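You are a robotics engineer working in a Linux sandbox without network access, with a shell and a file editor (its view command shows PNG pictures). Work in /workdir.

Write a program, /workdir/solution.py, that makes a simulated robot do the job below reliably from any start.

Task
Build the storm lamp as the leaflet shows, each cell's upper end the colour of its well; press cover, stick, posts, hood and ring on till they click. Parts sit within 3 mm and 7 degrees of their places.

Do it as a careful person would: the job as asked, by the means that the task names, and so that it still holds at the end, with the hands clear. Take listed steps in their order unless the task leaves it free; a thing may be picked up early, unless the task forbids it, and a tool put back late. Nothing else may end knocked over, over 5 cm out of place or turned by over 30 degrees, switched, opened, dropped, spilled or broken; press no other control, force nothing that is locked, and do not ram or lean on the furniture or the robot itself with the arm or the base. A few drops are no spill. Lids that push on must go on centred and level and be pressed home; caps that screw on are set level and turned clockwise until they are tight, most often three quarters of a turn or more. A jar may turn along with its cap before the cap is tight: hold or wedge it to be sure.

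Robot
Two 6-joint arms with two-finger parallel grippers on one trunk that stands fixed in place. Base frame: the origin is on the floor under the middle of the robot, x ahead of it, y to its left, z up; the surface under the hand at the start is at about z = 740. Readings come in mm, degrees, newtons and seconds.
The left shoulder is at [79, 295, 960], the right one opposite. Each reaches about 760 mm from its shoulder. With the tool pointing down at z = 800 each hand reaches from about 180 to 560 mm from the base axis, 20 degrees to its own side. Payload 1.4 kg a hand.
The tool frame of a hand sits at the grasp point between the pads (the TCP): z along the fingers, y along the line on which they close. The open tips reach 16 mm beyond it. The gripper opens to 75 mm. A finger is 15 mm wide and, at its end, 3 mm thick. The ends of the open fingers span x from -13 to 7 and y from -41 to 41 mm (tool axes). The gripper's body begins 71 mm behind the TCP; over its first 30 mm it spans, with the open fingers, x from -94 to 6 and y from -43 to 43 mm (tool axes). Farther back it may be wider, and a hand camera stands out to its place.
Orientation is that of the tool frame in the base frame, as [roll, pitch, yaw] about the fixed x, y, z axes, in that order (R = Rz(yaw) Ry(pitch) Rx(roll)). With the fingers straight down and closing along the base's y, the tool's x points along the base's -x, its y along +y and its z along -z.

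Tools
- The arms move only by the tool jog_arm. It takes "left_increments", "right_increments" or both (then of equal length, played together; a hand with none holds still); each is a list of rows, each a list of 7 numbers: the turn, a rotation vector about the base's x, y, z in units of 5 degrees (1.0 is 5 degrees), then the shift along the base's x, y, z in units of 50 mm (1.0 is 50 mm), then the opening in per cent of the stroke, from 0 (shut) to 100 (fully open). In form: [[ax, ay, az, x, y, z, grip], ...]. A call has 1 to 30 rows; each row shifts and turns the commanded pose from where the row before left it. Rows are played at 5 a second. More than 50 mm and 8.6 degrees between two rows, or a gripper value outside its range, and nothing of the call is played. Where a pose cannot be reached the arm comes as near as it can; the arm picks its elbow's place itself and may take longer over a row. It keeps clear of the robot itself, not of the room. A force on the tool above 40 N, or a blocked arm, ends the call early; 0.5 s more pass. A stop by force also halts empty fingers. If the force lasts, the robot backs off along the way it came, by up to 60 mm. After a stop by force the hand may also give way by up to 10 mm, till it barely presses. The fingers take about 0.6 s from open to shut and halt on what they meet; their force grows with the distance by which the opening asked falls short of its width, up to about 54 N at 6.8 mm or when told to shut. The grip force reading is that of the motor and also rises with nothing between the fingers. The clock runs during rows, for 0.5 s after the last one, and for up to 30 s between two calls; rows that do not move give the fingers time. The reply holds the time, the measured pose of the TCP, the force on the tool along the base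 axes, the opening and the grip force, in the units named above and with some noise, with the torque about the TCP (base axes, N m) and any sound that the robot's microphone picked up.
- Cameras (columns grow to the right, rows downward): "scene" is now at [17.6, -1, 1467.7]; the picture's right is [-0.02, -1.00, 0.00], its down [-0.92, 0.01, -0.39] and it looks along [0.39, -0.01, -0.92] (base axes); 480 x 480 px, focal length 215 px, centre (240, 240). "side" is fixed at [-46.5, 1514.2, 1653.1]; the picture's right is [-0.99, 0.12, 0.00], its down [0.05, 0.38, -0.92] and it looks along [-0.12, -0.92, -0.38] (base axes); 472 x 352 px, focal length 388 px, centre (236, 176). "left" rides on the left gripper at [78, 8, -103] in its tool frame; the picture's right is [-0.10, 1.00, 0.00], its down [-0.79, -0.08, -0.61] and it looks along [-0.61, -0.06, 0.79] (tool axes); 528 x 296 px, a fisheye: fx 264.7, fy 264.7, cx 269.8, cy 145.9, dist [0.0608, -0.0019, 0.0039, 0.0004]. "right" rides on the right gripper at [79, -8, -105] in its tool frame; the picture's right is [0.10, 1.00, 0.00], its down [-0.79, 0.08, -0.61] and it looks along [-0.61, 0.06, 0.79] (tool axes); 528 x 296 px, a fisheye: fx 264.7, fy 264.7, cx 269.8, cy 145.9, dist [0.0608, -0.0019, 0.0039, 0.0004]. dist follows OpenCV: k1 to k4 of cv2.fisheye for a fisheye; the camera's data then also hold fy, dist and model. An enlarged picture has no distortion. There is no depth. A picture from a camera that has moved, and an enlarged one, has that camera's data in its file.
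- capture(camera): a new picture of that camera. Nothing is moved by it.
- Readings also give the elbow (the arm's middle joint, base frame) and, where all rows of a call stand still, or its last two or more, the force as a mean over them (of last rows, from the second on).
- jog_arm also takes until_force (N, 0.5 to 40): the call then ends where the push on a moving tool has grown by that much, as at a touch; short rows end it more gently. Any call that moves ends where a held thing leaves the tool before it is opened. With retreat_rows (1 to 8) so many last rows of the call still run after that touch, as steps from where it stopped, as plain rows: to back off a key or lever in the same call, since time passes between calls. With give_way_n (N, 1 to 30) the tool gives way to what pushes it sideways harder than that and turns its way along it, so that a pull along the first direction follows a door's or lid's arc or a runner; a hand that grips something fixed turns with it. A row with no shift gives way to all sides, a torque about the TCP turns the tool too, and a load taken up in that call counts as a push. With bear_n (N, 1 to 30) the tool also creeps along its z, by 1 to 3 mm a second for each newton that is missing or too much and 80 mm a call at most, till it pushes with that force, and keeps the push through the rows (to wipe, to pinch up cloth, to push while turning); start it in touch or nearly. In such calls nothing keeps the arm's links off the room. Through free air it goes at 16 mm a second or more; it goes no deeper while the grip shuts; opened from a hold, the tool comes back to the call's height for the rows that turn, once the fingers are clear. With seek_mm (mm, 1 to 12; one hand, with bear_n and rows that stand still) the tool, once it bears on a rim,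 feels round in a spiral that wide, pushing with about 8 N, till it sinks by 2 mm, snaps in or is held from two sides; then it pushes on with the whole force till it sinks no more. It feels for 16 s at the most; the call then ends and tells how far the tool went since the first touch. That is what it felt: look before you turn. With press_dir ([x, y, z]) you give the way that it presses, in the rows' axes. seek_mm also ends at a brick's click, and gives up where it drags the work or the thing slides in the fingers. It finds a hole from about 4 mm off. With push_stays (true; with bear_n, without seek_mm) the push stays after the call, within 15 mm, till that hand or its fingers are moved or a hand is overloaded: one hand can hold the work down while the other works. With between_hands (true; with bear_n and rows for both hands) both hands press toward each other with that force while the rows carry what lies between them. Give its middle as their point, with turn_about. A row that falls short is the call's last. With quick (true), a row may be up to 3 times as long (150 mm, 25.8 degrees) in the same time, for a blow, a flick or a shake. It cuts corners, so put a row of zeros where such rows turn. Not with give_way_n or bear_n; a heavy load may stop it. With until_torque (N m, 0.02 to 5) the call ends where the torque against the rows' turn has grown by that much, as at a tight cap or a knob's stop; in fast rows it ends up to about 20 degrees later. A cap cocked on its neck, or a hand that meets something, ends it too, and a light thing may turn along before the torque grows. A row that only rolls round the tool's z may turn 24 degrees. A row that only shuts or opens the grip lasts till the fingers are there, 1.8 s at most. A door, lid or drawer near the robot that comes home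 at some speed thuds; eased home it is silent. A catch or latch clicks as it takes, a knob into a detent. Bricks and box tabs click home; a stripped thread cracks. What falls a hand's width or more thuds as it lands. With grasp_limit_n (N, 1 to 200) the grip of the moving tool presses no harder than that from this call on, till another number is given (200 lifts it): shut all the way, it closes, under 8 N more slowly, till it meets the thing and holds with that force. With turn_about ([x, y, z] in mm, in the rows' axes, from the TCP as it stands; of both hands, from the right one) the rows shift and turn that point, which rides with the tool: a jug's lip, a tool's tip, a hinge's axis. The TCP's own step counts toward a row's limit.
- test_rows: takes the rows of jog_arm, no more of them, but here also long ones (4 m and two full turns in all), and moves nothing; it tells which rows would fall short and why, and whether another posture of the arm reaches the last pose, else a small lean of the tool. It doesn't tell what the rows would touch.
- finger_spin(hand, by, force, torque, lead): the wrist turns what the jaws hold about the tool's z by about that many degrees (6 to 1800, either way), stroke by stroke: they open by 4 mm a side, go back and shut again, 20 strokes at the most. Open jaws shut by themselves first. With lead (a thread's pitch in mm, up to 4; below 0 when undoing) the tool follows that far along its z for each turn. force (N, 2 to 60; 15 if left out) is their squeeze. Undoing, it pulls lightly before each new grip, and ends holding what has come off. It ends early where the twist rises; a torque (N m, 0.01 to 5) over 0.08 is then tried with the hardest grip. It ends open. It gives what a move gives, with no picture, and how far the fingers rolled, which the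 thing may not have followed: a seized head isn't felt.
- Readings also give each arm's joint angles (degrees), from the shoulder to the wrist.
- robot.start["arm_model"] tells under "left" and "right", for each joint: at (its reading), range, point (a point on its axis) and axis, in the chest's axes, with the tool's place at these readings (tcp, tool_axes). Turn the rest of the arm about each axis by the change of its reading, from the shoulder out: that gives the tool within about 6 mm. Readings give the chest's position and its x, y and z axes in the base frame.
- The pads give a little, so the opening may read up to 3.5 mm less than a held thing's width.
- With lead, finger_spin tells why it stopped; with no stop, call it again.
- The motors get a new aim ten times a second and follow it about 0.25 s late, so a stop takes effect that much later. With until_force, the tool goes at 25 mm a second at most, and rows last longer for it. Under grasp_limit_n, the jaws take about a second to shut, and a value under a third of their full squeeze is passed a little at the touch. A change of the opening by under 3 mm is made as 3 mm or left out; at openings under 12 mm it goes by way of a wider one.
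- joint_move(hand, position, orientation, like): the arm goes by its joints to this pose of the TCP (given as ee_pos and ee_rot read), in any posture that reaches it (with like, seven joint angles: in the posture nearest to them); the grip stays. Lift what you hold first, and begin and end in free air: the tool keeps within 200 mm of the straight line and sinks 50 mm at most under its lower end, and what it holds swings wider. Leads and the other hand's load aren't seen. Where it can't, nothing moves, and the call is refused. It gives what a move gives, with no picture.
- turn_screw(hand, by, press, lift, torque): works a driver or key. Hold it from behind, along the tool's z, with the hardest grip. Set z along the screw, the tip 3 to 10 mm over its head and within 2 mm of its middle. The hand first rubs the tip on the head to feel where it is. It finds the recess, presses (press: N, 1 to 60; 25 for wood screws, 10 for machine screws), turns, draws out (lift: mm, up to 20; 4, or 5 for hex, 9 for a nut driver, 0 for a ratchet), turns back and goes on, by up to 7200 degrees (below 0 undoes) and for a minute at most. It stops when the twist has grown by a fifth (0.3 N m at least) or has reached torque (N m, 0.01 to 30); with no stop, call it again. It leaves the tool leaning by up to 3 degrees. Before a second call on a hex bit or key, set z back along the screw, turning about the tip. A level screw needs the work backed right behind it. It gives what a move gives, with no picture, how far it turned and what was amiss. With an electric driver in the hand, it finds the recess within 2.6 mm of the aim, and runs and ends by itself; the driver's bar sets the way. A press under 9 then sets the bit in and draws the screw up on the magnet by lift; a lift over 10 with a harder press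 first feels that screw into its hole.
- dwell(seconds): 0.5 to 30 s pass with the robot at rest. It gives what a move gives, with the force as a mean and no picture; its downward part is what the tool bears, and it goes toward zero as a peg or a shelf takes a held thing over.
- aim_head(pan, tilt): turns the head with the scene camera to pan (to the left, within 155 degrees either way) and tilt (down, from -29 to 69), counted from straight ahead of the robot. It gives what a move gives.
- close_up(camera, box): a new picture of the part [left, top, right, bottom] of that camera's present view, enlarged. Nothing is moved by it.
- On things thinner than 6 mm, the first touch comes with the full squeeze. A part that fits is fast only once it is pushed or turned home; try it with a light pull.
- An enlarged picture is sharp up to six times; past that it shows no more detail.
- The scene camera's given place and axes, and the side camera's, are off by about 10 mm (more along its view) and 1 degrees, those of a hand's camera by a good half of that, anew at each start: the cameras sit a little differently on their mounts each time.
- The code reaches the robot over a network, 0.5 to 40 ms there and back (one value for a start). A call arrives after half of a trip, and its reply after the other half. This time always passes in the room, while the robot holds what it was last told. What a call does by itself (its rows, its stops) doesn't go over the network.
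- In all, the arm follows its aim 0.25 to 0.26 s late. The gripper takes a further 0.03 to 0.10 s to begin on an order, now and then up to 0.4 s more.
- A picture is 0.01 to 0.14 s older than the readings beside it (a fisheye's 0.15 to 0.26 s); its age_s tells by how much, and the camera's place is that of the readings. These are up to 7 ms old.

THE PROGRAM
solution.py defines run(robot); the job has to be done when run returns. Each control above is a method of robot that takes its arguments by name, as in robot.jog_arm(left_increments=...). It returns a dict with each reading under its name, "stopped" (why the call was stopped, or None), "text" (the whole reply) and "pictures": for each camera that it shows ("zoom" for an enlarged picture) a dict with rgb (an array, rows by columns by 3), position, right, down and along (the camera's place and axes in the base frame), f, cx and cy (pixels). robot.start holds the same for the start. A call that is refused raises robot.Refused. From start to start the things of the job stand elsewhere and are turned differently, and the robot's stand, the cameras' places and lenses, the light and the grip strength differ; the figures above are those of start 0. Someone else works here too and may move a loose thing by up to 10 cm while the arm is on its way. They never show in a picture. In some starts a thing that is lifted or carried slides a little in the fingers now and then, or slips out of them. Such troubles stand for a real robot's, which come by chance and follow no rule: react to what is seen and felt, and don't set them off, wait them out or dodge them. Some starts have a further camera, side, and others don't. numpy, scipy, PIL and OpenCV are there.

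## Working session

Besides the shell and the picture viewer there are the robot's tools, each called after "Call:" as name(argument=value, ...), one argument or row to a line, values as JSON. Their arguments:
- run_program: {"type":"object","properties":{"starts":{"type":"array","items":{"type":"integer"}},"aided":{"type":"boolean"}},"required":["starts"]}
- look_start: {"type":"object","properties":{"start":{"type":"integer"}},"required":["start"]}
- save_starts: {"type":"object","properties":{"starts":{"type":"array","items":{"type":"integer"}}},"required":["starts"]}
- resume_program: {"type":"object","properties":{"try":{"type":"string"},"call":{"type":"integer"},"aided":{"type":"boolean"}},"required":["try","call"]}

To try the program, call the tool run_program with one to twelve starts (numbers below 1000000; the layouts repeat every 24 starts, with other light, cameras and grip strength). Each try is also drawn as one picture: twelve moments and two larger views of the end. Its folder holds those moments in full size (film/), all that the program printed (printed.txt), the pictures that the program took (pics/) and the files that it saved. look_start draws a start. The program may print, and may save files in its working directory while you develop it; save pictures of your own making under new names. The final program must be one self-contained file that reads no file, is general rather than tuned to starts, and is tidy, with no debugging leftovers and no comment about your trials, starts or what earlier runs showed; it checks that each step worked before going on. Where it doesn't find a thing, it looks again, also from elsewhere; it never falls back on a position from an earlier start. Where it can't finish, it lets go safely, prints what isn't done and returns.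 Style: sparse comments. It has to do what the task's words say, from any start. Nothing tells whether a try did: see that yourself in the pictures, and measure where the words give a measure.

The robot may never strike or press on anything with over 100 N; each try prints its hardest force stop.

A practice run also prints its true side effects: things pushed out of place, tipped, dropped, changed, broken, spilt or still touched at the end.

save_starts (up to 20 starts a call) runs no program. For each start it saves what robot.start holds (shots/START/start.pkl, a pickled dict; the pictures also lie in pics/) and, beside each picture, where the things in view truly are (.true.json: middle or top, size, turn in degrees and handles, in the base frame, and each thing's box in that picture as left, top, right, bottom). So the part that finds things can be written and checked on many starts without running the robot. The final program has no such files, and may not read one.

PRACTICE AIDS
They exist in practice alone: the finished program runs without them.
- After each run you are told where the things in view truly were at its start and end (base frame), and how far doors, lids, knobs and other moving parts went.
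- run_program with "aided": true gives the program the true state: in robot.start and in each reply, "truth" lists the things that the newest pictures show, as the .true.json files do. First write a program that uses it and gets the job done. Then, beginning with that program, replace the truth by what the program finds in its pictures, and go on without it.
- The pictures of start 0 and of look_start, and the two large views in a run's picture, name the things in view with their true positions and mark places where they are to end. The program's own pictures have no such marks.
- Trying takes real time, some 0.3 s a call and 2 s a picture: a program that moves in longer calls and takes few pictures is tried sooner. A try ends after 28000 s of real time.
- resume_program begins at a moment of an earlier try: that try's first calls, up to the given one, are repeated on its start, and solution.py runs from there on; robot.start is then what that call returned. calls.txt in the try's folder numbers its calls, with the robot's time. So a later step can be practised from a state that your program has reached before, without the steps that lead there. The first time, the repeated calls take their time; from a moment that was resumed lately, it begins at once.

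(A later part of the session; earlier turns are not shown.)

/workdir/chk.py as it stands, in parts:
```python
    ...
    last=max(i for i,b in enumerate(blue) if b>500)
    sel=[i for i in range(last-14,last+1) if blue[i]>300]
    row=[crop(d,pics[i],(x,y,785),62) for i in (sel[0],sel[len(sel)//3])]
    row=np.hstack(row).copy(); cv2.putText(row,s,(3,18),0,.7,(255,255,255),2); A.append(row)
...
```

View /workdir/m1.png

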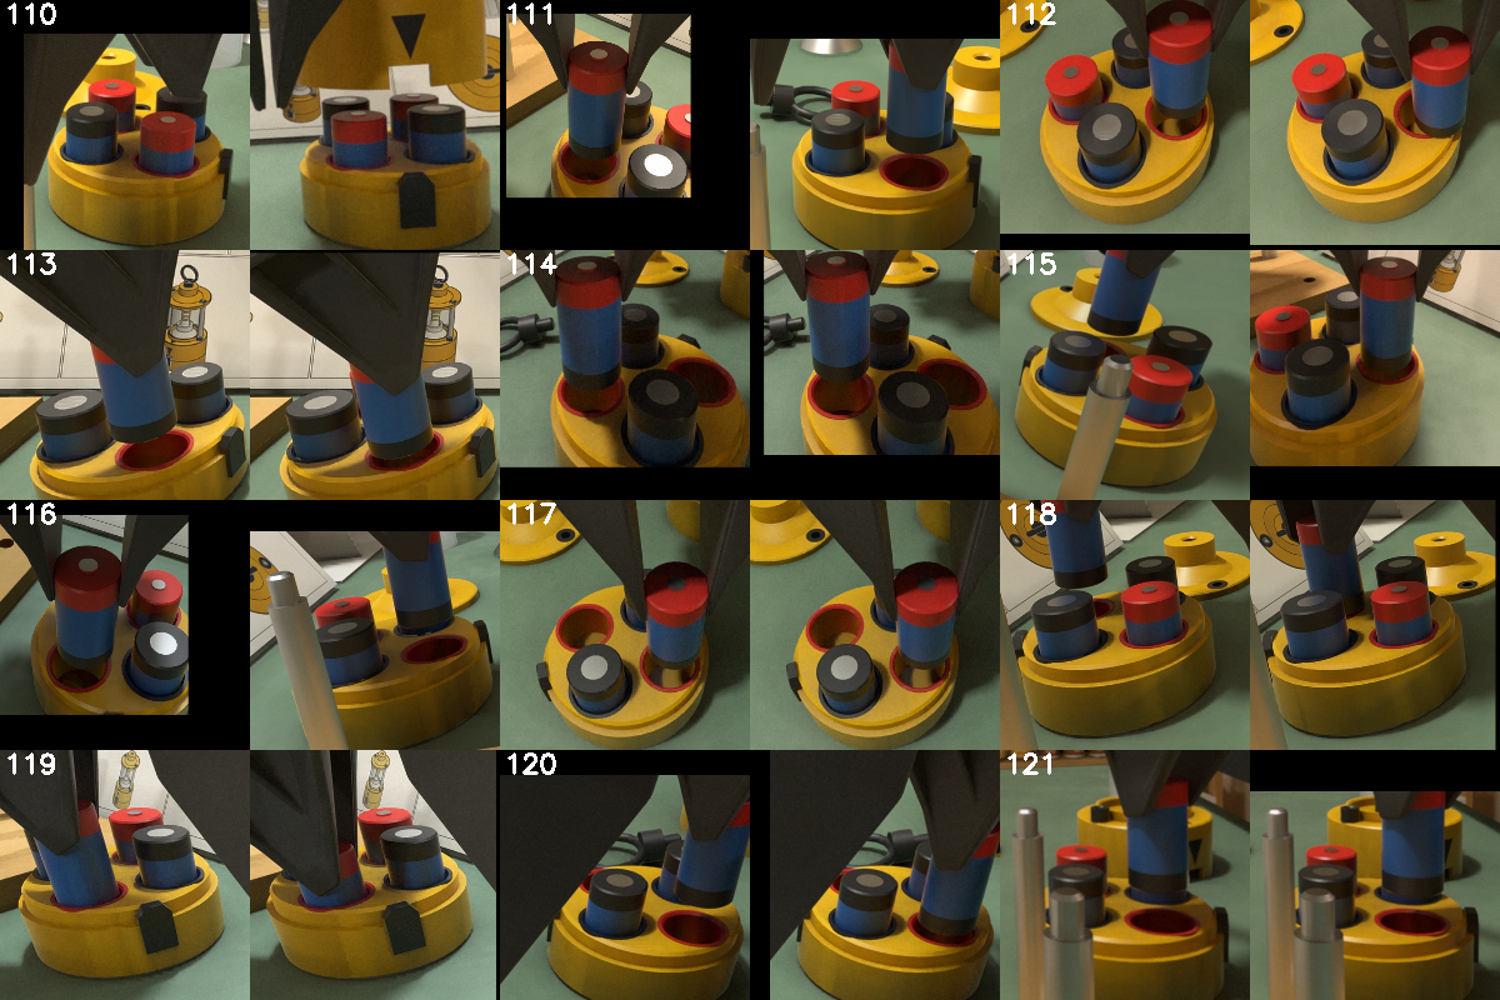

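View /workdir/m3.png

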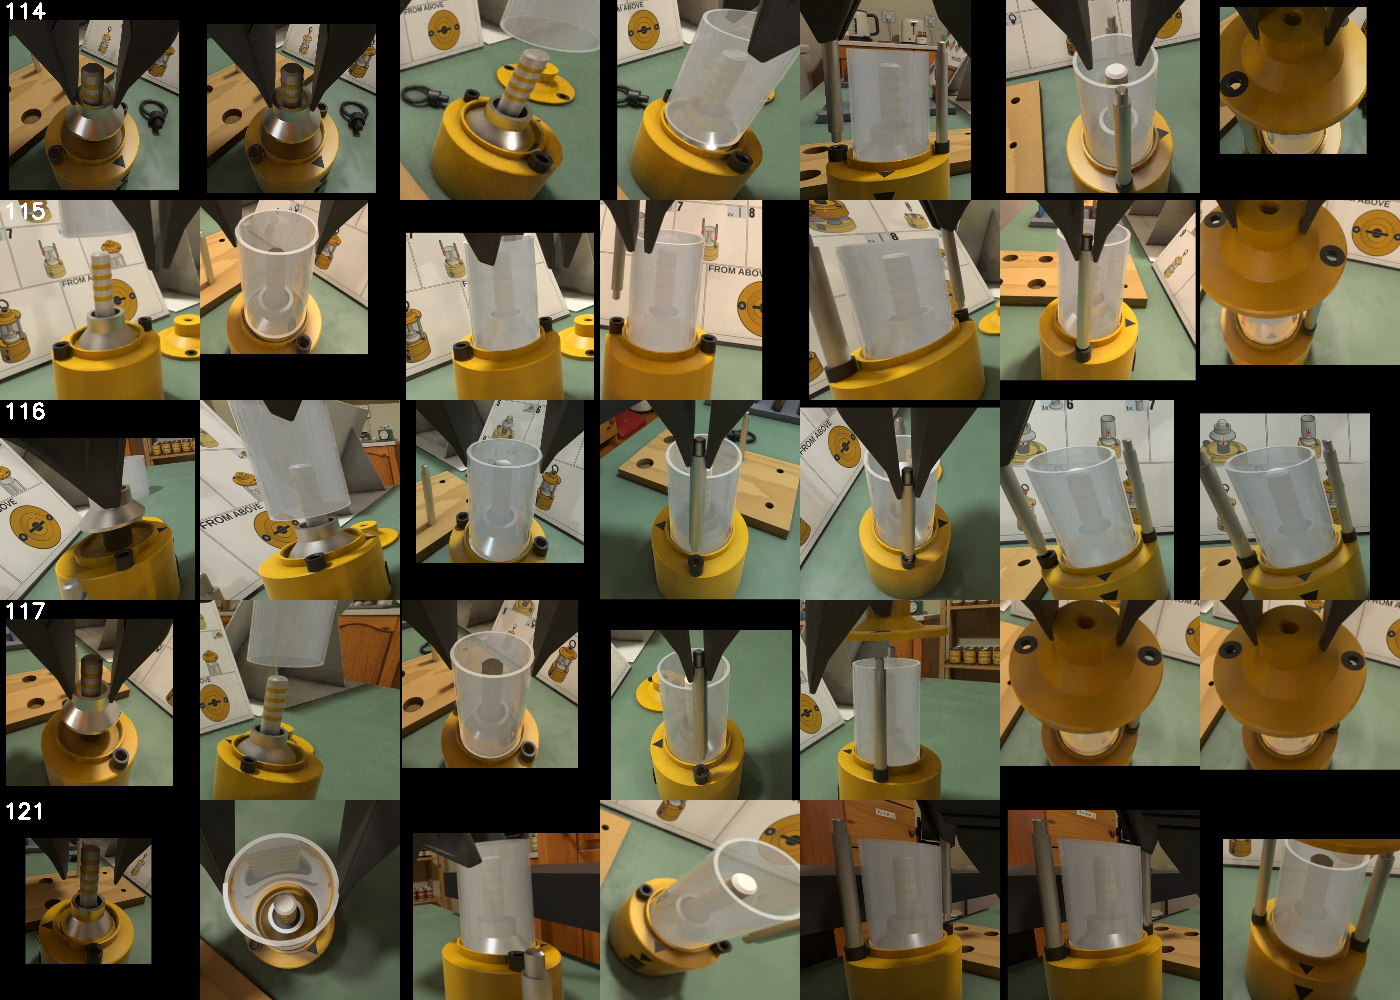

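```bash
cd /workdir && cmp solution.py final_g.py && echo same
```

```text
same
```

Call:
run_program(
  starts=[122,123,124,125,126,127,128,129,130,131,132,133],
)

```text
start 122: the program ran to its end; ended at 1216 s after 750 calls; force stops 0; side effects: none; picture: runs/067_start122/film.png
truly, at the start (base frame, mm): lamp base middle [290.0, 1.0, 757.0], turned 1.0 degrees; lamp cell middle [222.0, 307.0, 765.0], turned -135.0 degrees; lamp cell middle [317.0, 296.0, 765.0], turned 71.0 degrees; lamp cell middle [223.0, 123.0, 770.0], turned 92.0 degrees; lamp cell middle [288.0, 125.0, 770.0], turned 92.0 degrees; reflector middle [224.0, -344.0, 753.0], turned 79.0 degrees; clear globe middle [416.0, -261.0, 784.0], turned -140.0 degrees; cell cover middle [230.0, -156.0, 770.0], turned -114.0 degrees; light stick middle [421.0, 209.0, 781.0], turned -88.0 degrees; guard post middle [356.0, 207.0, 798.0], turned -88.0 degrees; guard post middle [358.0, 127.0, 798.0], turned -88.0 degrees; lamp hood middle [371.0, -145.0, 756.0], turned 11.0 degrees; carrying ring middle [396.0, 43.0, 748.0], turned -86.0 degrees; lamp parts board middle [322.0, 166.0, 749.0], turned -88.0 degrees; storm lamp leaflet middle [574.0, 2.0, 873.0], turned -90.0 degrees; cross divider middle [314.0, 485.0, 782.0], turned -90.0 degrees
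truly, at the end (base frame, mm): lamp base middle [290.0, -1.0, 757.0], turned 2.0 degrees; lamp cell middle [272.0, -19.0, 771.0], turned -103.0 degrees; lamp cell middle [307.0, 19.0, 771.0], turned 16.0 degrees; lamp cell middle [309.0, -18.0, 771.0], turned 138.0 degrees; lamp cell middle [271.0, 18.0, 771.0], turned 94.0 degrees; reflector middle [290.0, 1.0, 819.0], turned 168.0 degrees; clear globe middle [290.0, 1.0, 851.0], turned -79.0 degrees; cell cover middle [290.0, 0.0, 796.0], turned 2.0 degrees; light stick middle [290.0, 0.0, 850.0], turned -28.0 degrees; guard post middle [250.0, -1.0, 856.0], turned -73.0 degrees; guard post middle [329.0, 1.0, 856.0], turned -58.0 degrees; lamp hood middle [290.0, 0.0, 912.0], turned 2.0 degrees; carrying ring middle [290.0, 0.0, 949.0], turned 2.0 degrees; short mould wall middle [370.0, 485.0, 771.0], turned -90.0 degrees; skimming bowl leaflet middle [576.0, -435.0, 873.0], turned 90.0 degrees; short mould wall middle [428.0, 485.0, 771.0], turned -90.0 degrees
The lamp is built.

start 123: the program ran to its end; ended at 1270 s after 816 calls; force stops 0; side effects: none; picture: runs/067_start123/film.png
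truly, at the start (base frame, mm): lamp base middle [276.0, -161.0, 757.0], turned -75.0 degrees; lamp cell middle [331.0, 100.0, 770.0], turned -12.0 degrees; lamp cell middle [398.0, 214.0, 765.0], turned -144.0 degrees; lamp cell middle [265.0, 20.0, 770.0], turned 90.0 degrees; lamp cell middle [330.0, 20.0, 770.0], turned 90.0 degrees; reflector middle [441.0, -73.0, 753.0], turned 115.0 degrees; clear globe middle [430.0, -352.0, 784.0], turned -114.0 degrees; cell cover middle [292.0, -368.0, 770.0], turned -61.0 degrees; light stick middle [465.0, 100.0, 781.0], turned -90.0 degrees; guard post middle [400.0, 100.0, 798.0], turned -90.0 degrees; guard post middle [400.0, 20.0, 798.0], turned -90.0 degrees; lamp hood middle [423.0, -205.0, 756.0], turned -110.0 degrees; carrying ring middle [246.0, 188.0, 748.0], turned -36.0 degrees; lamp parts board middle [365.0, 60.0, 749.0], turned -90.0 degrees; cross divider middle [260.0, 385.0, 782.0], turned -90.0 degrees; cross divider middle [312.0, 385.0, 782.0], turned -90.0 degrees
truly, at the end (base frame, mm): lamp base middle [274.0, -160.0, 757.0], turned -74.0 degrees; lamp cell middle [298.0, -172.0, 771.0], turned -101.0 degrees; lamp cell middle [252.0, -147.0, 771.0], turned -157.0 degrees; lamp cell middle [288.0, -137.0, 771.0], turned 60.0 degrees; lamp cell middle [263.0, -183.0, 771.0], turned 75.0 degrees; reflector middle [275.0, -160.0, 819.0], turned 116.0 degrees; clear globe middle [275.0, -161.0, 851.0], turned -67.0 degrees; cell cover middle [275.0, -160.0, 796.0], turned -74.0 degrees; light stick middle [275.0, -160.0, 850.0], turned 122.0 degrees; guard post middle [264.0, -122.0, 856.0], turned -134.0 degrees; guard post middle [286.0, -198.0, 856.0], turned -29.0 degrees; lamp hood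 middle [275.0, -160.0, 912.0], turned -74.0 degrees; carrying ring middle [275.0, -160.0, 949.0], turned -74.0 degrees; cross divider middle [364.0, 385.0, 782.0], turned -90.0 degrees; short mould wall middle [420.0, 385.0, 771.0], turned -90.0 degrees; cross divider middle [312.0, 385.0, 782.0], turned -90.0 degrees
The lamp is built.

start 124: the program ran to its end; ended at 1237 s after 768 calls; force stops 0; side effects: none; picture: runs/067_start124/film.png
truly, at the start (base frame, mm): lamp base middle [300.0, -9.0, 757.0], turned 87.0 degrees; lamp cell middle [244.0, 262.0, 765.0], turned 164.0 degrees; lamp cell middle [437.0, -13.0, 765.0], turned 91.0 degrees; lamp cell middle [226.0, 89.0, 770.0], turned 90.0 degrees; lamp cell middle [291.0, 90.0, 770.0], turned 90.0 degrees; reflector middle [337.0, -311.0, 753.0], turned 179.0 degrees; clear globe middle [413.0, -326.0, 784.0], turned -76.0 degrees; cell cover middle [211.0, -152.0, 770.0], turned -131.0 degrees; light stick middle [426.0, 170.0, 781.0], turned -90.0 degrees; guard post middle [361.0, 170.0, 798.0], turned -90.0 degrees; guard post middle [361.0, 90.0, 798.0], turned -90.0 degrees; lamp hood middle [390.0, -143.0, 756.0], turned -37.0 degrees; carrying ring middle [357.0, 265.0, 748.0], turned -55.0 degrees; lamp parts board middle [326.0, 130.0, 749.0], turned -90.0 degrees; storm lamp leaflet middle [574.0, 2.0, 873.0], turned -90.0 degrees; cross divider middle [314.0, 485.0, 782.0], turned -90.0 degrees
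truly, at the end (base frame, mm): lamp base middle [297.0, -12.0, 757.0], turned 87.0 degrees; lamp cell middle [279.0, 7.0, 771.0], turned 101.0 degrees; lamp cell middle [314.0, -31.0, 771.0], turned 73.0 degrees; lamp cell middle [316.0, 6.0, 771.0], turned 131.0 degrees; lamp cell middle [277.0, -29.0, 771.0], turned 87.0 degrees; reflector middle [296.0, -12.0, 819.0], turned -108.0 degrees; clear globe middle [296.0, -12.0, 851.0], turned -20.0 degrees; cell cover middle [296.0, -12.0, 796.0], turned 87.0 degrees; light stick middle [296.0, -12.0, 850.0], turned -123.0 degrees; guard post middle [294.0, -51.0, 856.0], turned -167.0 degrees; guard post middle [298.0, 28.0, 856.0], turned -153.0 degrees; lamp hood middle [296.0, -12.0, 912.0], turned -93.0 degrees; carrying ring middle [296.0, -12.0, 949.0], turned -94.0 degrees; skimming bowl leaflet middle [576.0, -435.0, 873.0], turned 90.0 degrees; short mould wall middle [370.0, 485.0, 771.0], turned -90.0 degrees; short mould wall middle [428.0, 485.0, 771.0], turned -90.0 degrees
The lamp is built.

start 125: the program ran to its end; ended at 1216 s after 775 calls; force stops 0; side effects: none; picture: runs/067_start125/film.png
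truly, at the start (base frame, mm): lamp base middle [501.0, -60.0, 757.0], turned -87.0 degrees; lamp cell middle [371.0, -30.0, 765.0], turned -120.0 degrees; lamp cell middle [511.0, 301.0, 765.0], turned -34.0 degrees; lamp cell middle [363.0, 66.0, 770.0], turned 87.0 degrees; lamp cell middle [428.0, 62.0, 770.0], turned 87.0 degrees; reflector middle [461.0, -384.0, 753.0], turned -162.0 degrees; clear globe middle [586.0, -309.0, 784.0], turned 178.0 degrees; cell cover middle [372.0, -223.0, 770.0], turned -109.0 degrees; light stick middle [567.0, 134.0, 781.0], turned -93.0 degrees; guard post middle [502.0, 138.0, 798.0], turned -93.0 degrees; guard post middle [498.0, 58.0, 798.0], turned -93.0 degrees; lamp hood middle [540.0, -195.0, 756.0], turned -40.0 degrees; carrying ring middle [416.0, 250.0, 748.0], turned -53.0 degrees; lamp parts board middle [465.0, 100.0, 749.0], turned -93.0 degrees; cross divider middle [360.0, 435.0, 782.0], turned -90.0 degrees; cross divider middle [412.0, 435.0, 782.0], turned -90.0 degrees
truly, at the end (base frame, mm): lamp base middle [499.0, -62.0, 757.0], turned -87.0 degrees; lamp cell middle [480.0, -45.0, 771.0], turned -132.0 degrees; lamp cell middle [519.0, -80.0, 771.0], turned -92.0 degrees; lamp cell middle [482.0, -81.0, 771.0], turned 73.0 degrees; lamp cell middle [517.0, -43.0, 771.0], turned 58.0 degrees; reflector middle [500.0, -62.0, 819.0], turned -54.0 degrees; clear globe middle [500.0, -62.0, 851.0], turned -148.0 degrees; cell cover middle [500.0, -62.0, 796.0], turned -87.0 degrees; light stick middle [500.0, -62.0, 850.0], turned -118.0 degrees; guard post middle [497.0, -22.0, 856.0], turned -132.0 degrees; guard post middle [502.0, -101.0, 856.0], turned -42.0 degrees; lamp hood middle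 [500.0, -62.0, 912.0], turned -87.0 degrees; carrying ring middle [500.0, -62.0, 949.0], turned -87.0 degrees; cross divider middle [360.0, 435.0, 782.0], turned -90.0 degrees; cross divider middle [412.0, 435.0, 782.0], turned -90.0 degrees; cross divider middle [464.0, 435.0, 782.0], turned -90.0 degrees
The lamp is built.

start 126: the program ran to its end; ended at 1199 s after 745 calls; force stops 0; side effects: none; picture: runs/067_start126/film.png
truly, at the start (base frame, mm): lamp base middle [389.0, -110.0, 757.0], turned -90.0 degrees; lamp cell middle [304.0, -52.0, 765.0], turned -26.0 degrees; lamp cell middle [469.0, -38.0, 765.0], turned 81.0 degrees; lamp cell middle [265.0, 20.0, 770.0], turned 90.0 degrees; lamp cell middle [330.0, 20.0, 770.0], turned 90.0 degrees; reflector middle [411.0, -377.0, 753.0], turned -168.0 degrees; clear globe middle [406.0, -469.0, 784.0], turned -4.0 degrees; cell cover middle [273.0, -260.0, 770.0], turned -115.0 degrees; light stick middle [465.0, 100.0, 781.0], turned -90.0 degrees; guard post middle [400.0, 100.0, 798.0], turned -90.0 degrees; guard post middle [400.0, 20.0, 798.0], turned -90.0 degrees; lamp hood middle [424.0, -264.0, 756.0], turned 19.0 degrees; carrying ring middle [325.0, 188.0, 748.0], turned -144.0 degrees; cross divider middle [260.0, 385.0, 782.0], turned -90.0 degrees; cross divider middle [312.0, 385.0, 782.0], turned -90.0 degrees; cross divider middle [364.0, 385.0, 782.0], turned -90.0 degrees
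truly, at the end (base frame, mm): lamp base middle [389.0, -110.0, 757.0], turned -90.0 degrees; lamp cell middle [408.0, -129.0, 771.0], turned -117.0 degrees; lamp cell middle [371.0, -92.0, 771.0], turned -174.0 degrees; lamp cell middle [371.0, -129.0, 771.0], turned 60.0 degrees; lamp cell middle [408.0, -92.0, 771.0], turned 75.0 degrees; reflector middle [389.0, -111.0, 819.0], turned -138.0 degrees; clear globe middle [390.0, -111.0, 851.0], turned 55.0 degrees; cell cover middle [390.0, -111.0, 796.0], turned -90.0 degrees; light stick middle [390.0, -110.0, 850.0], turned -134.0 degrees; guard post middle [390.0, -71.0, 856.0], turned -150.0 degrees; guard post middle [389.0, -150.0, 856.0], turned -45.0 degrees; lamp hood middle [390.0, -111.0, 912.0], turned 89.0 degrees; carrying ring middle [390.0, -111.0, 949.0], turned -91.0 degrees; cross divider middle [364.0, 385.0, 782.0], turned -90.0 degrees; short mould wall middle [420.0, 385.0, 771.0], turned -90.0 degrees; cross divider middle [312.0, 385.0, 782.0], turned -90.0 degrees
The lamp is built.

start 127: the program ran to its end; ended at 1271 s after 800 calls; force stops 0; side effects: none; picture: runs/067_start127/film.png
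truly, at the start (base frame, mm): lamp base middle [427.0, -65.0, 757.0], turned -92.0 degrees; lamp cell middle [469.0, 272.0, 765.0], turned -24.0 degrees; lamp cell middle [342.0, -102.0, 765.0], turned 79.0 degrees; lamp cell middle [236.0, 51.0, 770.0], turned 91.0 degrees; lamp cell middle [301.0, 52.0, 770.0], turned 91.0 degrees; reflector middle [298.0, -356.0, 753.0], turned -171.0 degrees; clear globe middle [408.0, -347.0, 784.0], turned 159.0 degrees; cell cover middle [293.0, -203.0, 770.0], turned -134.0 degrees; light stick middle [435.0, 133.0, 781.0], turned -89.0 degrees; guard post middle [370.0, 132.0, 798.0], turned -89.0 degrees; guard post middle [371.0, 52.0, 798.0], turned -89.0 degrees; lamp hood middle [440.0, -195.0, 756.0], turned -40.0 degrees; carrying ring middle [360.0, 246.0, 748.0], turned 167.0 degrees; lamp parts board middle [335.0, 92.0, 749.0], turned -89.0 degrees; storm lamp leaflet middle [624.0, -48.0, 873.0], turned -90.0 degrees; cross divider middle [312.0, 435.0, 782.0], turned -90.0 degrees
truly, at the end (base frame, mm): lamp base middle [425.0, -65.0, 757.0], turned -90.0 degrees; lamp cell middle [444.0, -84.0, 771.0], turned -84.0 degrees; lamp cell middle [408.0, -47.0, 771.0], turned 79.0 degrees; lamp cell middle [445.0, -46.0, 771.0], turned 61.0 degrees; lamp cell middle [407.0, -84.0, 771.0], turned 61.0 degrees; clear globe middle [427.0, -65.0, 851.0], turned -156.0 degrees; cell cover middle [426.0, -65.0, 796.0], turned -90.0 degrees; light stick middle [425.0, -65.0, 850.0], turned -104.0 degrees; guard post middle [426.0, -26.0, 856.0], turned -149.0 degrees; guard post middle [425.0, -105.0, 856.0], turned -45.0 degrees; lamp hood middle [426.0, -65.0, 912.0], turned -90.0 degrees; carrying ring middle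 [426.0, -65.0, 949.0], turned -90.0 degrees; cross divider middle [364.0, 435.0, 782.0], turned -90.0 degrees; short mould wall middle [420.0, 435.0, 771.0], turned -90.0 degrees; cross divider middle [312.0, 435.0, 782.0], turned -90.0 degrees; short mould wall middle [478.0, 435.0, 771.0], turned -90.0 degrees
The lamp is built.

start 128: the program ran to its end; ended at 1117 s after 702 calls; force stops 0; side effects: none; picture: runs/067_start128/film.png
truly, at the start (base frame, mm): lamp base middle [349.0, -55.0, 757.0], turned 176.0 degrees; lamp cell middle [401.0, 261.0, 765.0], turned -57.0 degrees; lamp cell middle [455.0, 208.0, 765.0], turned 90.0 degrees; lamp cell middle [265.0, 70.0, 770.0], turned 90.0 degrees; lamp cell middle [330.0, 70.0, 770.0], turned 90.0 degrees; reflector middle [314.0, -363.0, 753.0], turned -173.0 degrees; clear globe middle [408.0, -423.0, 784.0], turned 17.0 degrees; cell cover middle [286.0, -204.0, 770.0], turned -125.0 degrees; light stick middle [465.0, 150.0, 781.0], turned -90.0 degrees; guard post middle [400.0, 150.0, 798.0], turned -90.0 degrees; guard post middle [400.0, 70.0, 798.0], turned -90.0 degrees; lamp hood middle [436.0, -197.0, 756.0], turned -41.0 degrees; carrying ring middle [474.0, 16.0, 748.0], turned -97.0 degrees; cross divider middle [260.0, 435.0, 782.0], turned -90.0 degrees; cross divider middle [312.0, 435.0, 782.0], turned -90.0 degrees; cross divider middle [364.0, 435.0, 782.0], turned -90.0 degrees
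truly, at the end (base frame, mm): lamp base middle [349.0, -55.0, 757.0], turned 178.0 degrees; lamp cell middle [329.0, -74.0, 771.0], turned -165.0 degrees; lamp cell middle [368.0, -38.0, 771.0], turned 42.0 degrees; lamp cell middle [367.0, -75.0, 771.0], turned 102.0 degrees; lamp cell middle [331.0, -37.0, 771.0], turned 72.0 degrees; reflector middle [348.0, -56.0, 819.0], turned -115.0 degrees; clear globe middle [349.0, -56.0, 851.0], turned 75.0 degrees; cell cover middle [349.0, -56.0, 796.0], turned 177.0 degrees; light stick middle [349.0, -56.0, 850.0], turned -33.0 degrees; guard post middle [388.0, -58.0, 856.0], turned -63.0 degrees; guard post middle [309.0, -54.0, 856.0], turned -138.0 degrees; lamp hood middle [349.0, -56.0, 912.0], turned -3.0 degrees; carrying ring middle [349.0, -56.0, 949.0], turned -3.0 degrees; cross divider middle [364.0, 435.0, 782.0], turned -90.0 degrees; short mould wall middle [420.0, 435.0, 771.0], turned -90.0 degrees; cross divider middle [312.0, 435.0, 782.0], turned -90.0 degrees
The lamp is built.

start 129: the program ran to its end; ended at 1151 s after 701 calls; force stops 0; side effects: none; picture: runs/067_start129/film.png
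truly, at the start (base frame, mm): lamp base middle [310.0, -7.0, 757.0], turned -96.0 degrees; lamp cell middle [333.0, 270.0, 765.0], turned -30.0 degrees; lamp cell middle [408.0, 320.0, 765.0], turned 157.0 degrees; lamp cell middle [184.0, 115.0, 770.0], turned 91.0 degrees; lamp cell middle [249.0, 116.0, 770.0], turned 91.0 degrees; reflector middle [416.0, -347.0, 753.0], turned 59.0 degrees; clear globe middle [420.0, -250.0, 784.0], turned -90.0 degrees; cell cover middle [295.0, -316.0, 770.0], turned 129.0 degrees; light stick middle [382.0, 199.0, 781.0], turned -89.0 degrees; guard post middle [317.0, 197.0, 798.0], turned -89.0 degrees; guard post middle [319.0, 117.0, 798.0], turned -89.0 degrees; lamp hood middle [369.0, -143.0, 756.0], turned -33.0 degrees; carrying ring middle [405.0, 41.0, 748.0], turned 29.0 degrees; lamp parts board middle [283.0, 157.0, 749.0], turned -89.0 degrees; storm lamp leaflet middle [574.0, 2.0, 873.0], turned -90.0 degrees; cross divider middle [314.0, 485.0, 782.0], turned -90.0 degrees
truly, at the end (base frame, mm): lamp base middle [309.0, -8.0, 757.0], turned -96.0 degrees; lamp cell middle [326.0, -29.0, 771.0], turned -81.0 degrees; lamp cell middle [294.0, 12.0, 771.0], turned 90.0 degrees; lamp cell middle [290.0, -25.0, 771.0], turned -155.0 degrees; lamp cell middle [330.0, 8.0, 771.0], turned 70.0 degrees; clear globe middle [311.0, -7.0, 851.0], turned -52.0 degrees; cell cover middle [310.0, -8.0, 796.0], turned -96.0 degrees; light stick middle [310.0, -8.0, 850.0], turned -111.0 degrees; guard post middle [314.0, 31.0, 856.0], turned -171.0 degrees; guard post middle [306.0, -47.0, 856.0], turned -66.0 degrees; lamp hood middle [310.0, -8.0, 912.0], turned -96.0 degrees; carrying ring middle [310.0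, -8.0, 949.0], turned -96.0 degrees; short mould wall middle [370.0, 485.0, 771.0], turned -90.0 degrees; cross divider middle [314.0, 485.0, 782.0], turned -90.0 degrees; short mould wall middle [428.0, 485.0, 771.0], turned -90.0 degrees; skimming bowl leaflet middle [576.0, -435.0, 873.0], turned 90.0 degrees
The lamp is built.

start 130: the program ran to its end; ended at 1233 s after 768 calls; force stops 0; side effects: none; picture: runs/067_start130/film.png
truly, at the start (base frame, mm): lamp base middle [421.0, -94.0, 757.0], turned -74.0 degrees; lamp cell middle [303.0, 153.0, 765.0], turned -131.0 degrees; lamp cell middle [232.0, 213.0, 765.0], turned -97.0 degrees; lamp cell middle [265.0, 20.0, 770.0], turned 90.0 degrees; lamp cell middle [330.0, 20.0, 770.0], turned 90.0 degrees; reflector middle [446.0, -378.0, 753.0], turned -117.0 degrees; clear globe middle [270.0, -454.0, 784.0], turned 98.0 degrees; cell cover middle [263.0, -264.0, 770.0], turned 23.0 degrees; light stick middle [465.0, 100.0, 781.0], turned -90.0 degrees; guard post middle [400.0, 100.0, 798.0], turned -90.0 degrees; guard post middle [400.0, 20.0, 798.0], turned -90.0 degrees; lamp hood middle [455.0, -229.0, 756.0], turned -179.0 degrees; carrying ring middle [468.0, 189.0, 748.0], turned -32.0 degrees; lamp parts board middle [365.0, 60.0, 749.0], turned -90.0 degrees; storm lamp leaflet middle [624.0, -98.0, 873.0], turned -90.0 degrees; cross divider middle [312.0, 385.0, 782.0], turned -90.0 degrees
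truly, at the end (base frame, mm): lamp base middle [419.0, -95.0, 757.0], turned -73.0 degrees; lamp cell middle [443.0, -107.0, 771.0], turned 141.0 degrees; lamp cell middle [397.0, -82.0, 771.0], turned 143.0 degrees; clear globe middle [421.0, -94.0, 851.0], turned -156.0 degrees; cell cover middle [420.0, -95.0, 796.0], turned -73.0 degrees; guard post middle [409.0, -57.0, 856.0], turned -134.0 degrees; guard post middle [431.0, -132.0, 856.0], turned -29.0 degrees; lamp hood middle [420.0, -95.0, 912.0], turned -73.0 degrees; carrying ring middle [420.0, -95.0, 949.0], turned -74.0 degrees; cross divider middle [364.0, 385.0, 782.0], turned -90.0 degrees; short mould wall middle [420.0, 385.0, 771.0], turned -90.0 degrees; cross divider middle [312.0, 385.0, 782.0], turned -90.0 degrees; short mould wall middle [478.0, 385.0, 771.0], turned -90.0 degrees; cross divider middle [260.0, 385.0, 782.0], turned -90.0 degrees; short drying block middle [370.0, 385.0, 749.0], turned -90.0 degrees; picnic box leaflet middle [626.0, 339.0, 873.0], turned 90.0 degrees
The lamp is built.

start 131: the program ran to its end; ended at 1432 s after 898 calls; force stops 0; side effects: none; picture: runs/067_start131/film.png
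truly, at the start (base frame, mm): lamp base middle [358.0, -52.0, 757.0], turned -96.0 degrees; lamp cell middle [272.0, 261.0, 765.0], turned -11.0 degrees; lamp cell middle [365.0, 224.0, 765.0], turned -4.0 degrees; lamp cell middle [265.0, 70.0, 770.0], turned 90.0 degrees; lamp cell middle [330.0, 70.0, 770.0], turned 90.0 degrees; reflector middle [455.0, -347.0, 753.0], turned 146.0 degrees; clear globe middle [356.0, -361.0, 784.0], turned -103.0 degrees; cell cover middle [266.0, -185.0, 770.0], turned -136.0 degrees; light stick middle [465.0, 150.0, 781.0], turned -90.0 degrees; guard post middle [400.0, 150.0, 798.0], turned -90.0 degrees; guard post middle [400.0, 70.0, 798.0], turned -90.0 degrees; lamp hood middle [447.0, -189.0, 756.0], turned -88.0 degrees; carrying ring middle [469.0, -13.0, 748.0], turned 103.0 degrees; lamp parts board middle [365.0, 110.0, 749.0], turned -90.0 degrees; storm lamp leaflet middle [624.0, -48.0, 873.0], turned -90.0 degrees; cross divider middle [260.0, 435.0, 782.0], turned -90.0 degrees
truly, at the end (base frame, mm): lamp base middle [359.0, -52.0, 757.0], turned -96.0 degrees; lamp cell middle [375.0, -72.0, 771.0], turned -2.0 degrees; lamp cell middle [343.0, -32.0, 771.0], turned -116.0 degrees; lamp cell middle [380.0, -36.0, 771.0], turned 98.0 degrees; lamp cell middle [339.0, -68.0, 771.0], turned 83.0 degrees; reflector middle [360.0, -52.0, 819.0], turned -145.0 degrees; clear globe middle [360.0, -53.0, 851.0], turned -52.0 degrees; cell cover middle [360.0, -52.0, 796.0], turned -97.0 degrees; light stick middle [360.0, -52.0, 850.0], turned -156.0 degrees; guard post middle [364.0, -13.0, 856.0], turned -157.0 degrees; guard post middle [355.0, -91.0, 856.0], turned -52.0 degrees; lamp hood middle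 [360.0, -52.0, 912.0], turned -97.0 degrees; carrying ring middle [360.0, -52.0, 949.0], turned 83.0 degrees; cross divider middle [364.0, 435.0, 782.0], turned -90.0 degrees; short mould wall middle [420.0, 435.0, 771.0], turned -90.0 degrees; cross divider middle [312.0, 435.0, 782.0], turned -90.0 degrees
The lamp is built.

start 132: the program ran to its end; ended at 1281 s after 795 calls; force stops 0; side effects: none; picture: runs/067_start132/film.png
truly, at the start (base frame, mm): lamp base middle [434.0, -49.0, 757.0], turned -59.0 degrees; lamp cell middle [308.0, 239.0, 765.0], turned 48.0 degrees; lamp cell middle [336.0, 20.0, 765.0], turned 133.0 degrees; lamp cell middle [277.0, 87.0, 770.0], turned 92.0 degrees; lamp cell middle [342.0, 90.0, 770.0], turned 92.0 degrees; reflector middle [248.0, -323.0, 753.0], turned 168.0 degrees; clear globe middle [478.0, -296.0, 784.0], turned -88.0 degrees; cell cover middle [352.0, -429.0, 770.0], turned 172.0 degrees; light stick middle [474.0, 174.0, 781.0], turned -88.0 degrees; guard post middle [409.0, 172.0, 798.0], turned -88.0 degrees; guard post middle [412.0, 92.0, 798.0], turned -88.0 degrees; lamp hood middle [364.0, -199.0, 756.0], turned -74.0 degrees; carrying ring middle [263.0, -57.0, 748.0], turned 129.0 degrees; lamp parts board middle [375.0, 131.0, 749.0], turned -88.0 degrees; storm lamp leaflet middle [624.0, -48.0, 873.0], turned -90.0 degrees; cross divider middle [260.0, 435.0, 782.0], turned -90.0 degrees
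truly, at the end (base frame, mm): lamp base middle [433.0, -50.0, 757.0], turned -60.0 degrees; lamp cell middle [459.0, -57.0, 771.0], turned -14.0 degrees; lamp cell middle [408.0, -43.0, 771.0], turned 133.0 degrees; lamp cell middle [427.0, -75.0, 771.0], turned 64.0 degrees; lamp cell middle [440.0, -24.0, 771.0], turned 74.0 degrees; reflector middle [433.0, -50.0, 819.0], turned -103.0 degrees; clear globe middle [433.0, -50.0, 851.0], turned -59.0 degrees; cell cover middle [433.0, -50.0, 796.0], turned -60.0 degrees; light stick middle [433.0, -50.0, 850.0], turned -76.0 degrees; guard post middle [414.0, -16.0, 856.0], turned -119.0 degrees; guard post middle [453.0, -84.0, 856.0], turned -30.0 degrees; lamp hood middle [433.0, -50.0, 912.0], turned -60.0 degrees; carrying ring middle [433.0, -50.0, 949.0], turned -60.0 degrees; cross divider middle [364.0, 435.0, 782.0], turned -90.0 degrees; short mould wall middle [420.0, 435.0, 771.0], turned -90.0 degrees; cross divider middle [312.0, 435.0, 782.0], turned -90.0 degrees
The lamp is built.

start 133: the program ran to its end; ended at 1331 s after 839 calls; force stops 0; side effects: none; picture: runs/067_start133/film.png
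truly, at the start (base frame, mm): lamp base middle [402.0, -92.0, 757.0], turned -70.0 degrees; lamp cell middle [523.0, 184.0, 765.0], turned -12.0 degrees; lamp cell middle [391.0, 203.0, 765.0], turned 43.0 degrees; lamp cell middle [315.0, 20.0, 770.0], turned 90.0 degrees; lamp cell middle [380.0, 20.0, 770.0], turned 90.0 degrees; reflector middle [451.0, -365.0, 753.0], turned 131.0 degrees; clear globe middle [470.0, -464.0, 784.0], turned 63.0 degrees; cell cover middle [343.0, -234.0, 770.0], turned -135.0 degrees; light stick middle [515.0, 100.0, 781.0], turned -90.0 degrees; guard post middle [450.0, 100.0, 798.0], turned -90.0 degrees; guard post middle [450.0, 20.0, 798.0], turned -90.0 degrees; lamp hood middle [474.0, -218.0, 756.0], turned -4.0 degrees; carrying ring middle [527.0, -106.0, 748.0], turned 27.0 degrees; cross divider middle [310.0, 385.0, 782.0], turned -90.0 degrees; cross divider middle [362.0, 385.0, 782.0], turned -90.0 degrees; cross divider middle [414.0, 385.0, 782.0], turned -90.0 degrees
truly, at the end (base frame, mm): lamp base middle [397.0, -87.0, 757.0], turned -68.0 degrees; lamp cell middle [422.0, -97.0, 771.0], turned -21.0 degrees; lamp cell middle [374.0, -76.0, 771.0], turned -11.0 degrees; lamp cell middle [388.0, -111.0, 771.0], turned 52.0 degrees; reflector middle [398.0, -87.0, 819.0], turned 169.0 degrees; clear globe middle [398.0, -86.0, 851.0], turned 130.0 degrees; cell cover middle [398.0, -87.0, 796.0], turned -68.0 degrees; light stick middle [398.0, -87.0, 850.0], turned -113.0 degrees; guard post middle [383.0, -50.0, 856.0], turned -129.0 degrees; guard post middle [413.0, -124.0, 856.0], turned -8.0 degrees; lamp hood middle [398.0, -87.0, 912.0], turned -68.0 degrees; carrying ring middle [398.0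, -87.0, 949.0], turned 112.0 degrees; cross divider middle [362.0, 385.0, 782.0], turned -90.0 degrees; cross divider middle [414.0, 385.0, 782.0], turned -90.0 degrees; cross divider middle [310.0, 385.0, 782.0], turned -90.0 degrees; short mould wall middle [470.0, 385.0, 771.0], turned -90.0 degrees
The lamp is built.
```

```bash
cd /workdir; cmp solution.py final_g.py && echo same
python chk.py 067 127:426,-65 129:310,-8 130:420,-95 133:398,-87; cp m2.png m3.png
sed -i 's/(sel\[0\],sel\[len(sel)\/\/3\])/(sel[-2],sel[-1])/; s/range(last-14,last+1)/range(last-14,last+9)/; s/if blue\[i\]>300/if blue[i]>150/' chk.py
python chk.py 067 122:290,0 123:275,-160 124:298,-11 125:500,-61 126:389,-110 127:426,-65 128:349,-55 129:310,-8 130:420,-95 131:359,-52 132:433,-50 133:400,-89
python - <<'E'
import os,json
for s in range(122,134):
    d='/workdir/runs/067_start%d'%s
    L=[l.split() for l in open(d+'/calls.txt')]
    print(s,'captures at calls',[int(l[0]) for l in L if l[-1]=='capture'][2:],len(L))
E
```

```text
same
122 captures at calls [81, 107, 157, 196, 217, 260, 302, 352, 408, 470, 532, 578, 618, 666] 750
123 captures at calls [84, 126, 177, 227, 320, 370, 442, 498, 559, 616, 674, 730] 816
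124 captures at calls [80, 127, 176, 232, 282, 375, 444, 491, 549, 586, 649, 702] 768
125 captures at calls [77, 150, 193, 254, 304, 365, 415, 475, 521, 589, 641, 704] 775
126 captures at calls [68, 111, 154, 202, 252, 302, 371, 415, 461, 519, 615, 669] 745
127 captures at calls [80, 125, 167, 233, 298, 356, 418, 476, 518, 587, 672, 730] 800
128 captures at calls [80, 127, 172, 234, 275, 321, 379, 429, 441, 484, 524, 566, 625] 702
129 captures at calls [81, 142, 182, 225, 284, 336, 380, 433, 483, 529, 576, 627] 701
130 captures at calls [79, 136, 191, 239, 251, 306, 348, 394, 439, 489, 553, 625, 689] 768
131 captures at calls [100, 123, 149, 197, 255, 308, 363, 433, 491, 548, 612, 690, 748, 798, 818] 898
132 captures at calls [151, 199, 241, 253, 306, 347, 398, 446, 491, 543, 607, 669, 716] 795
133 captures at calls [75, 127, 170, 240, 309, 355, 416, 471, 520, 579, 643, 687] 839
```

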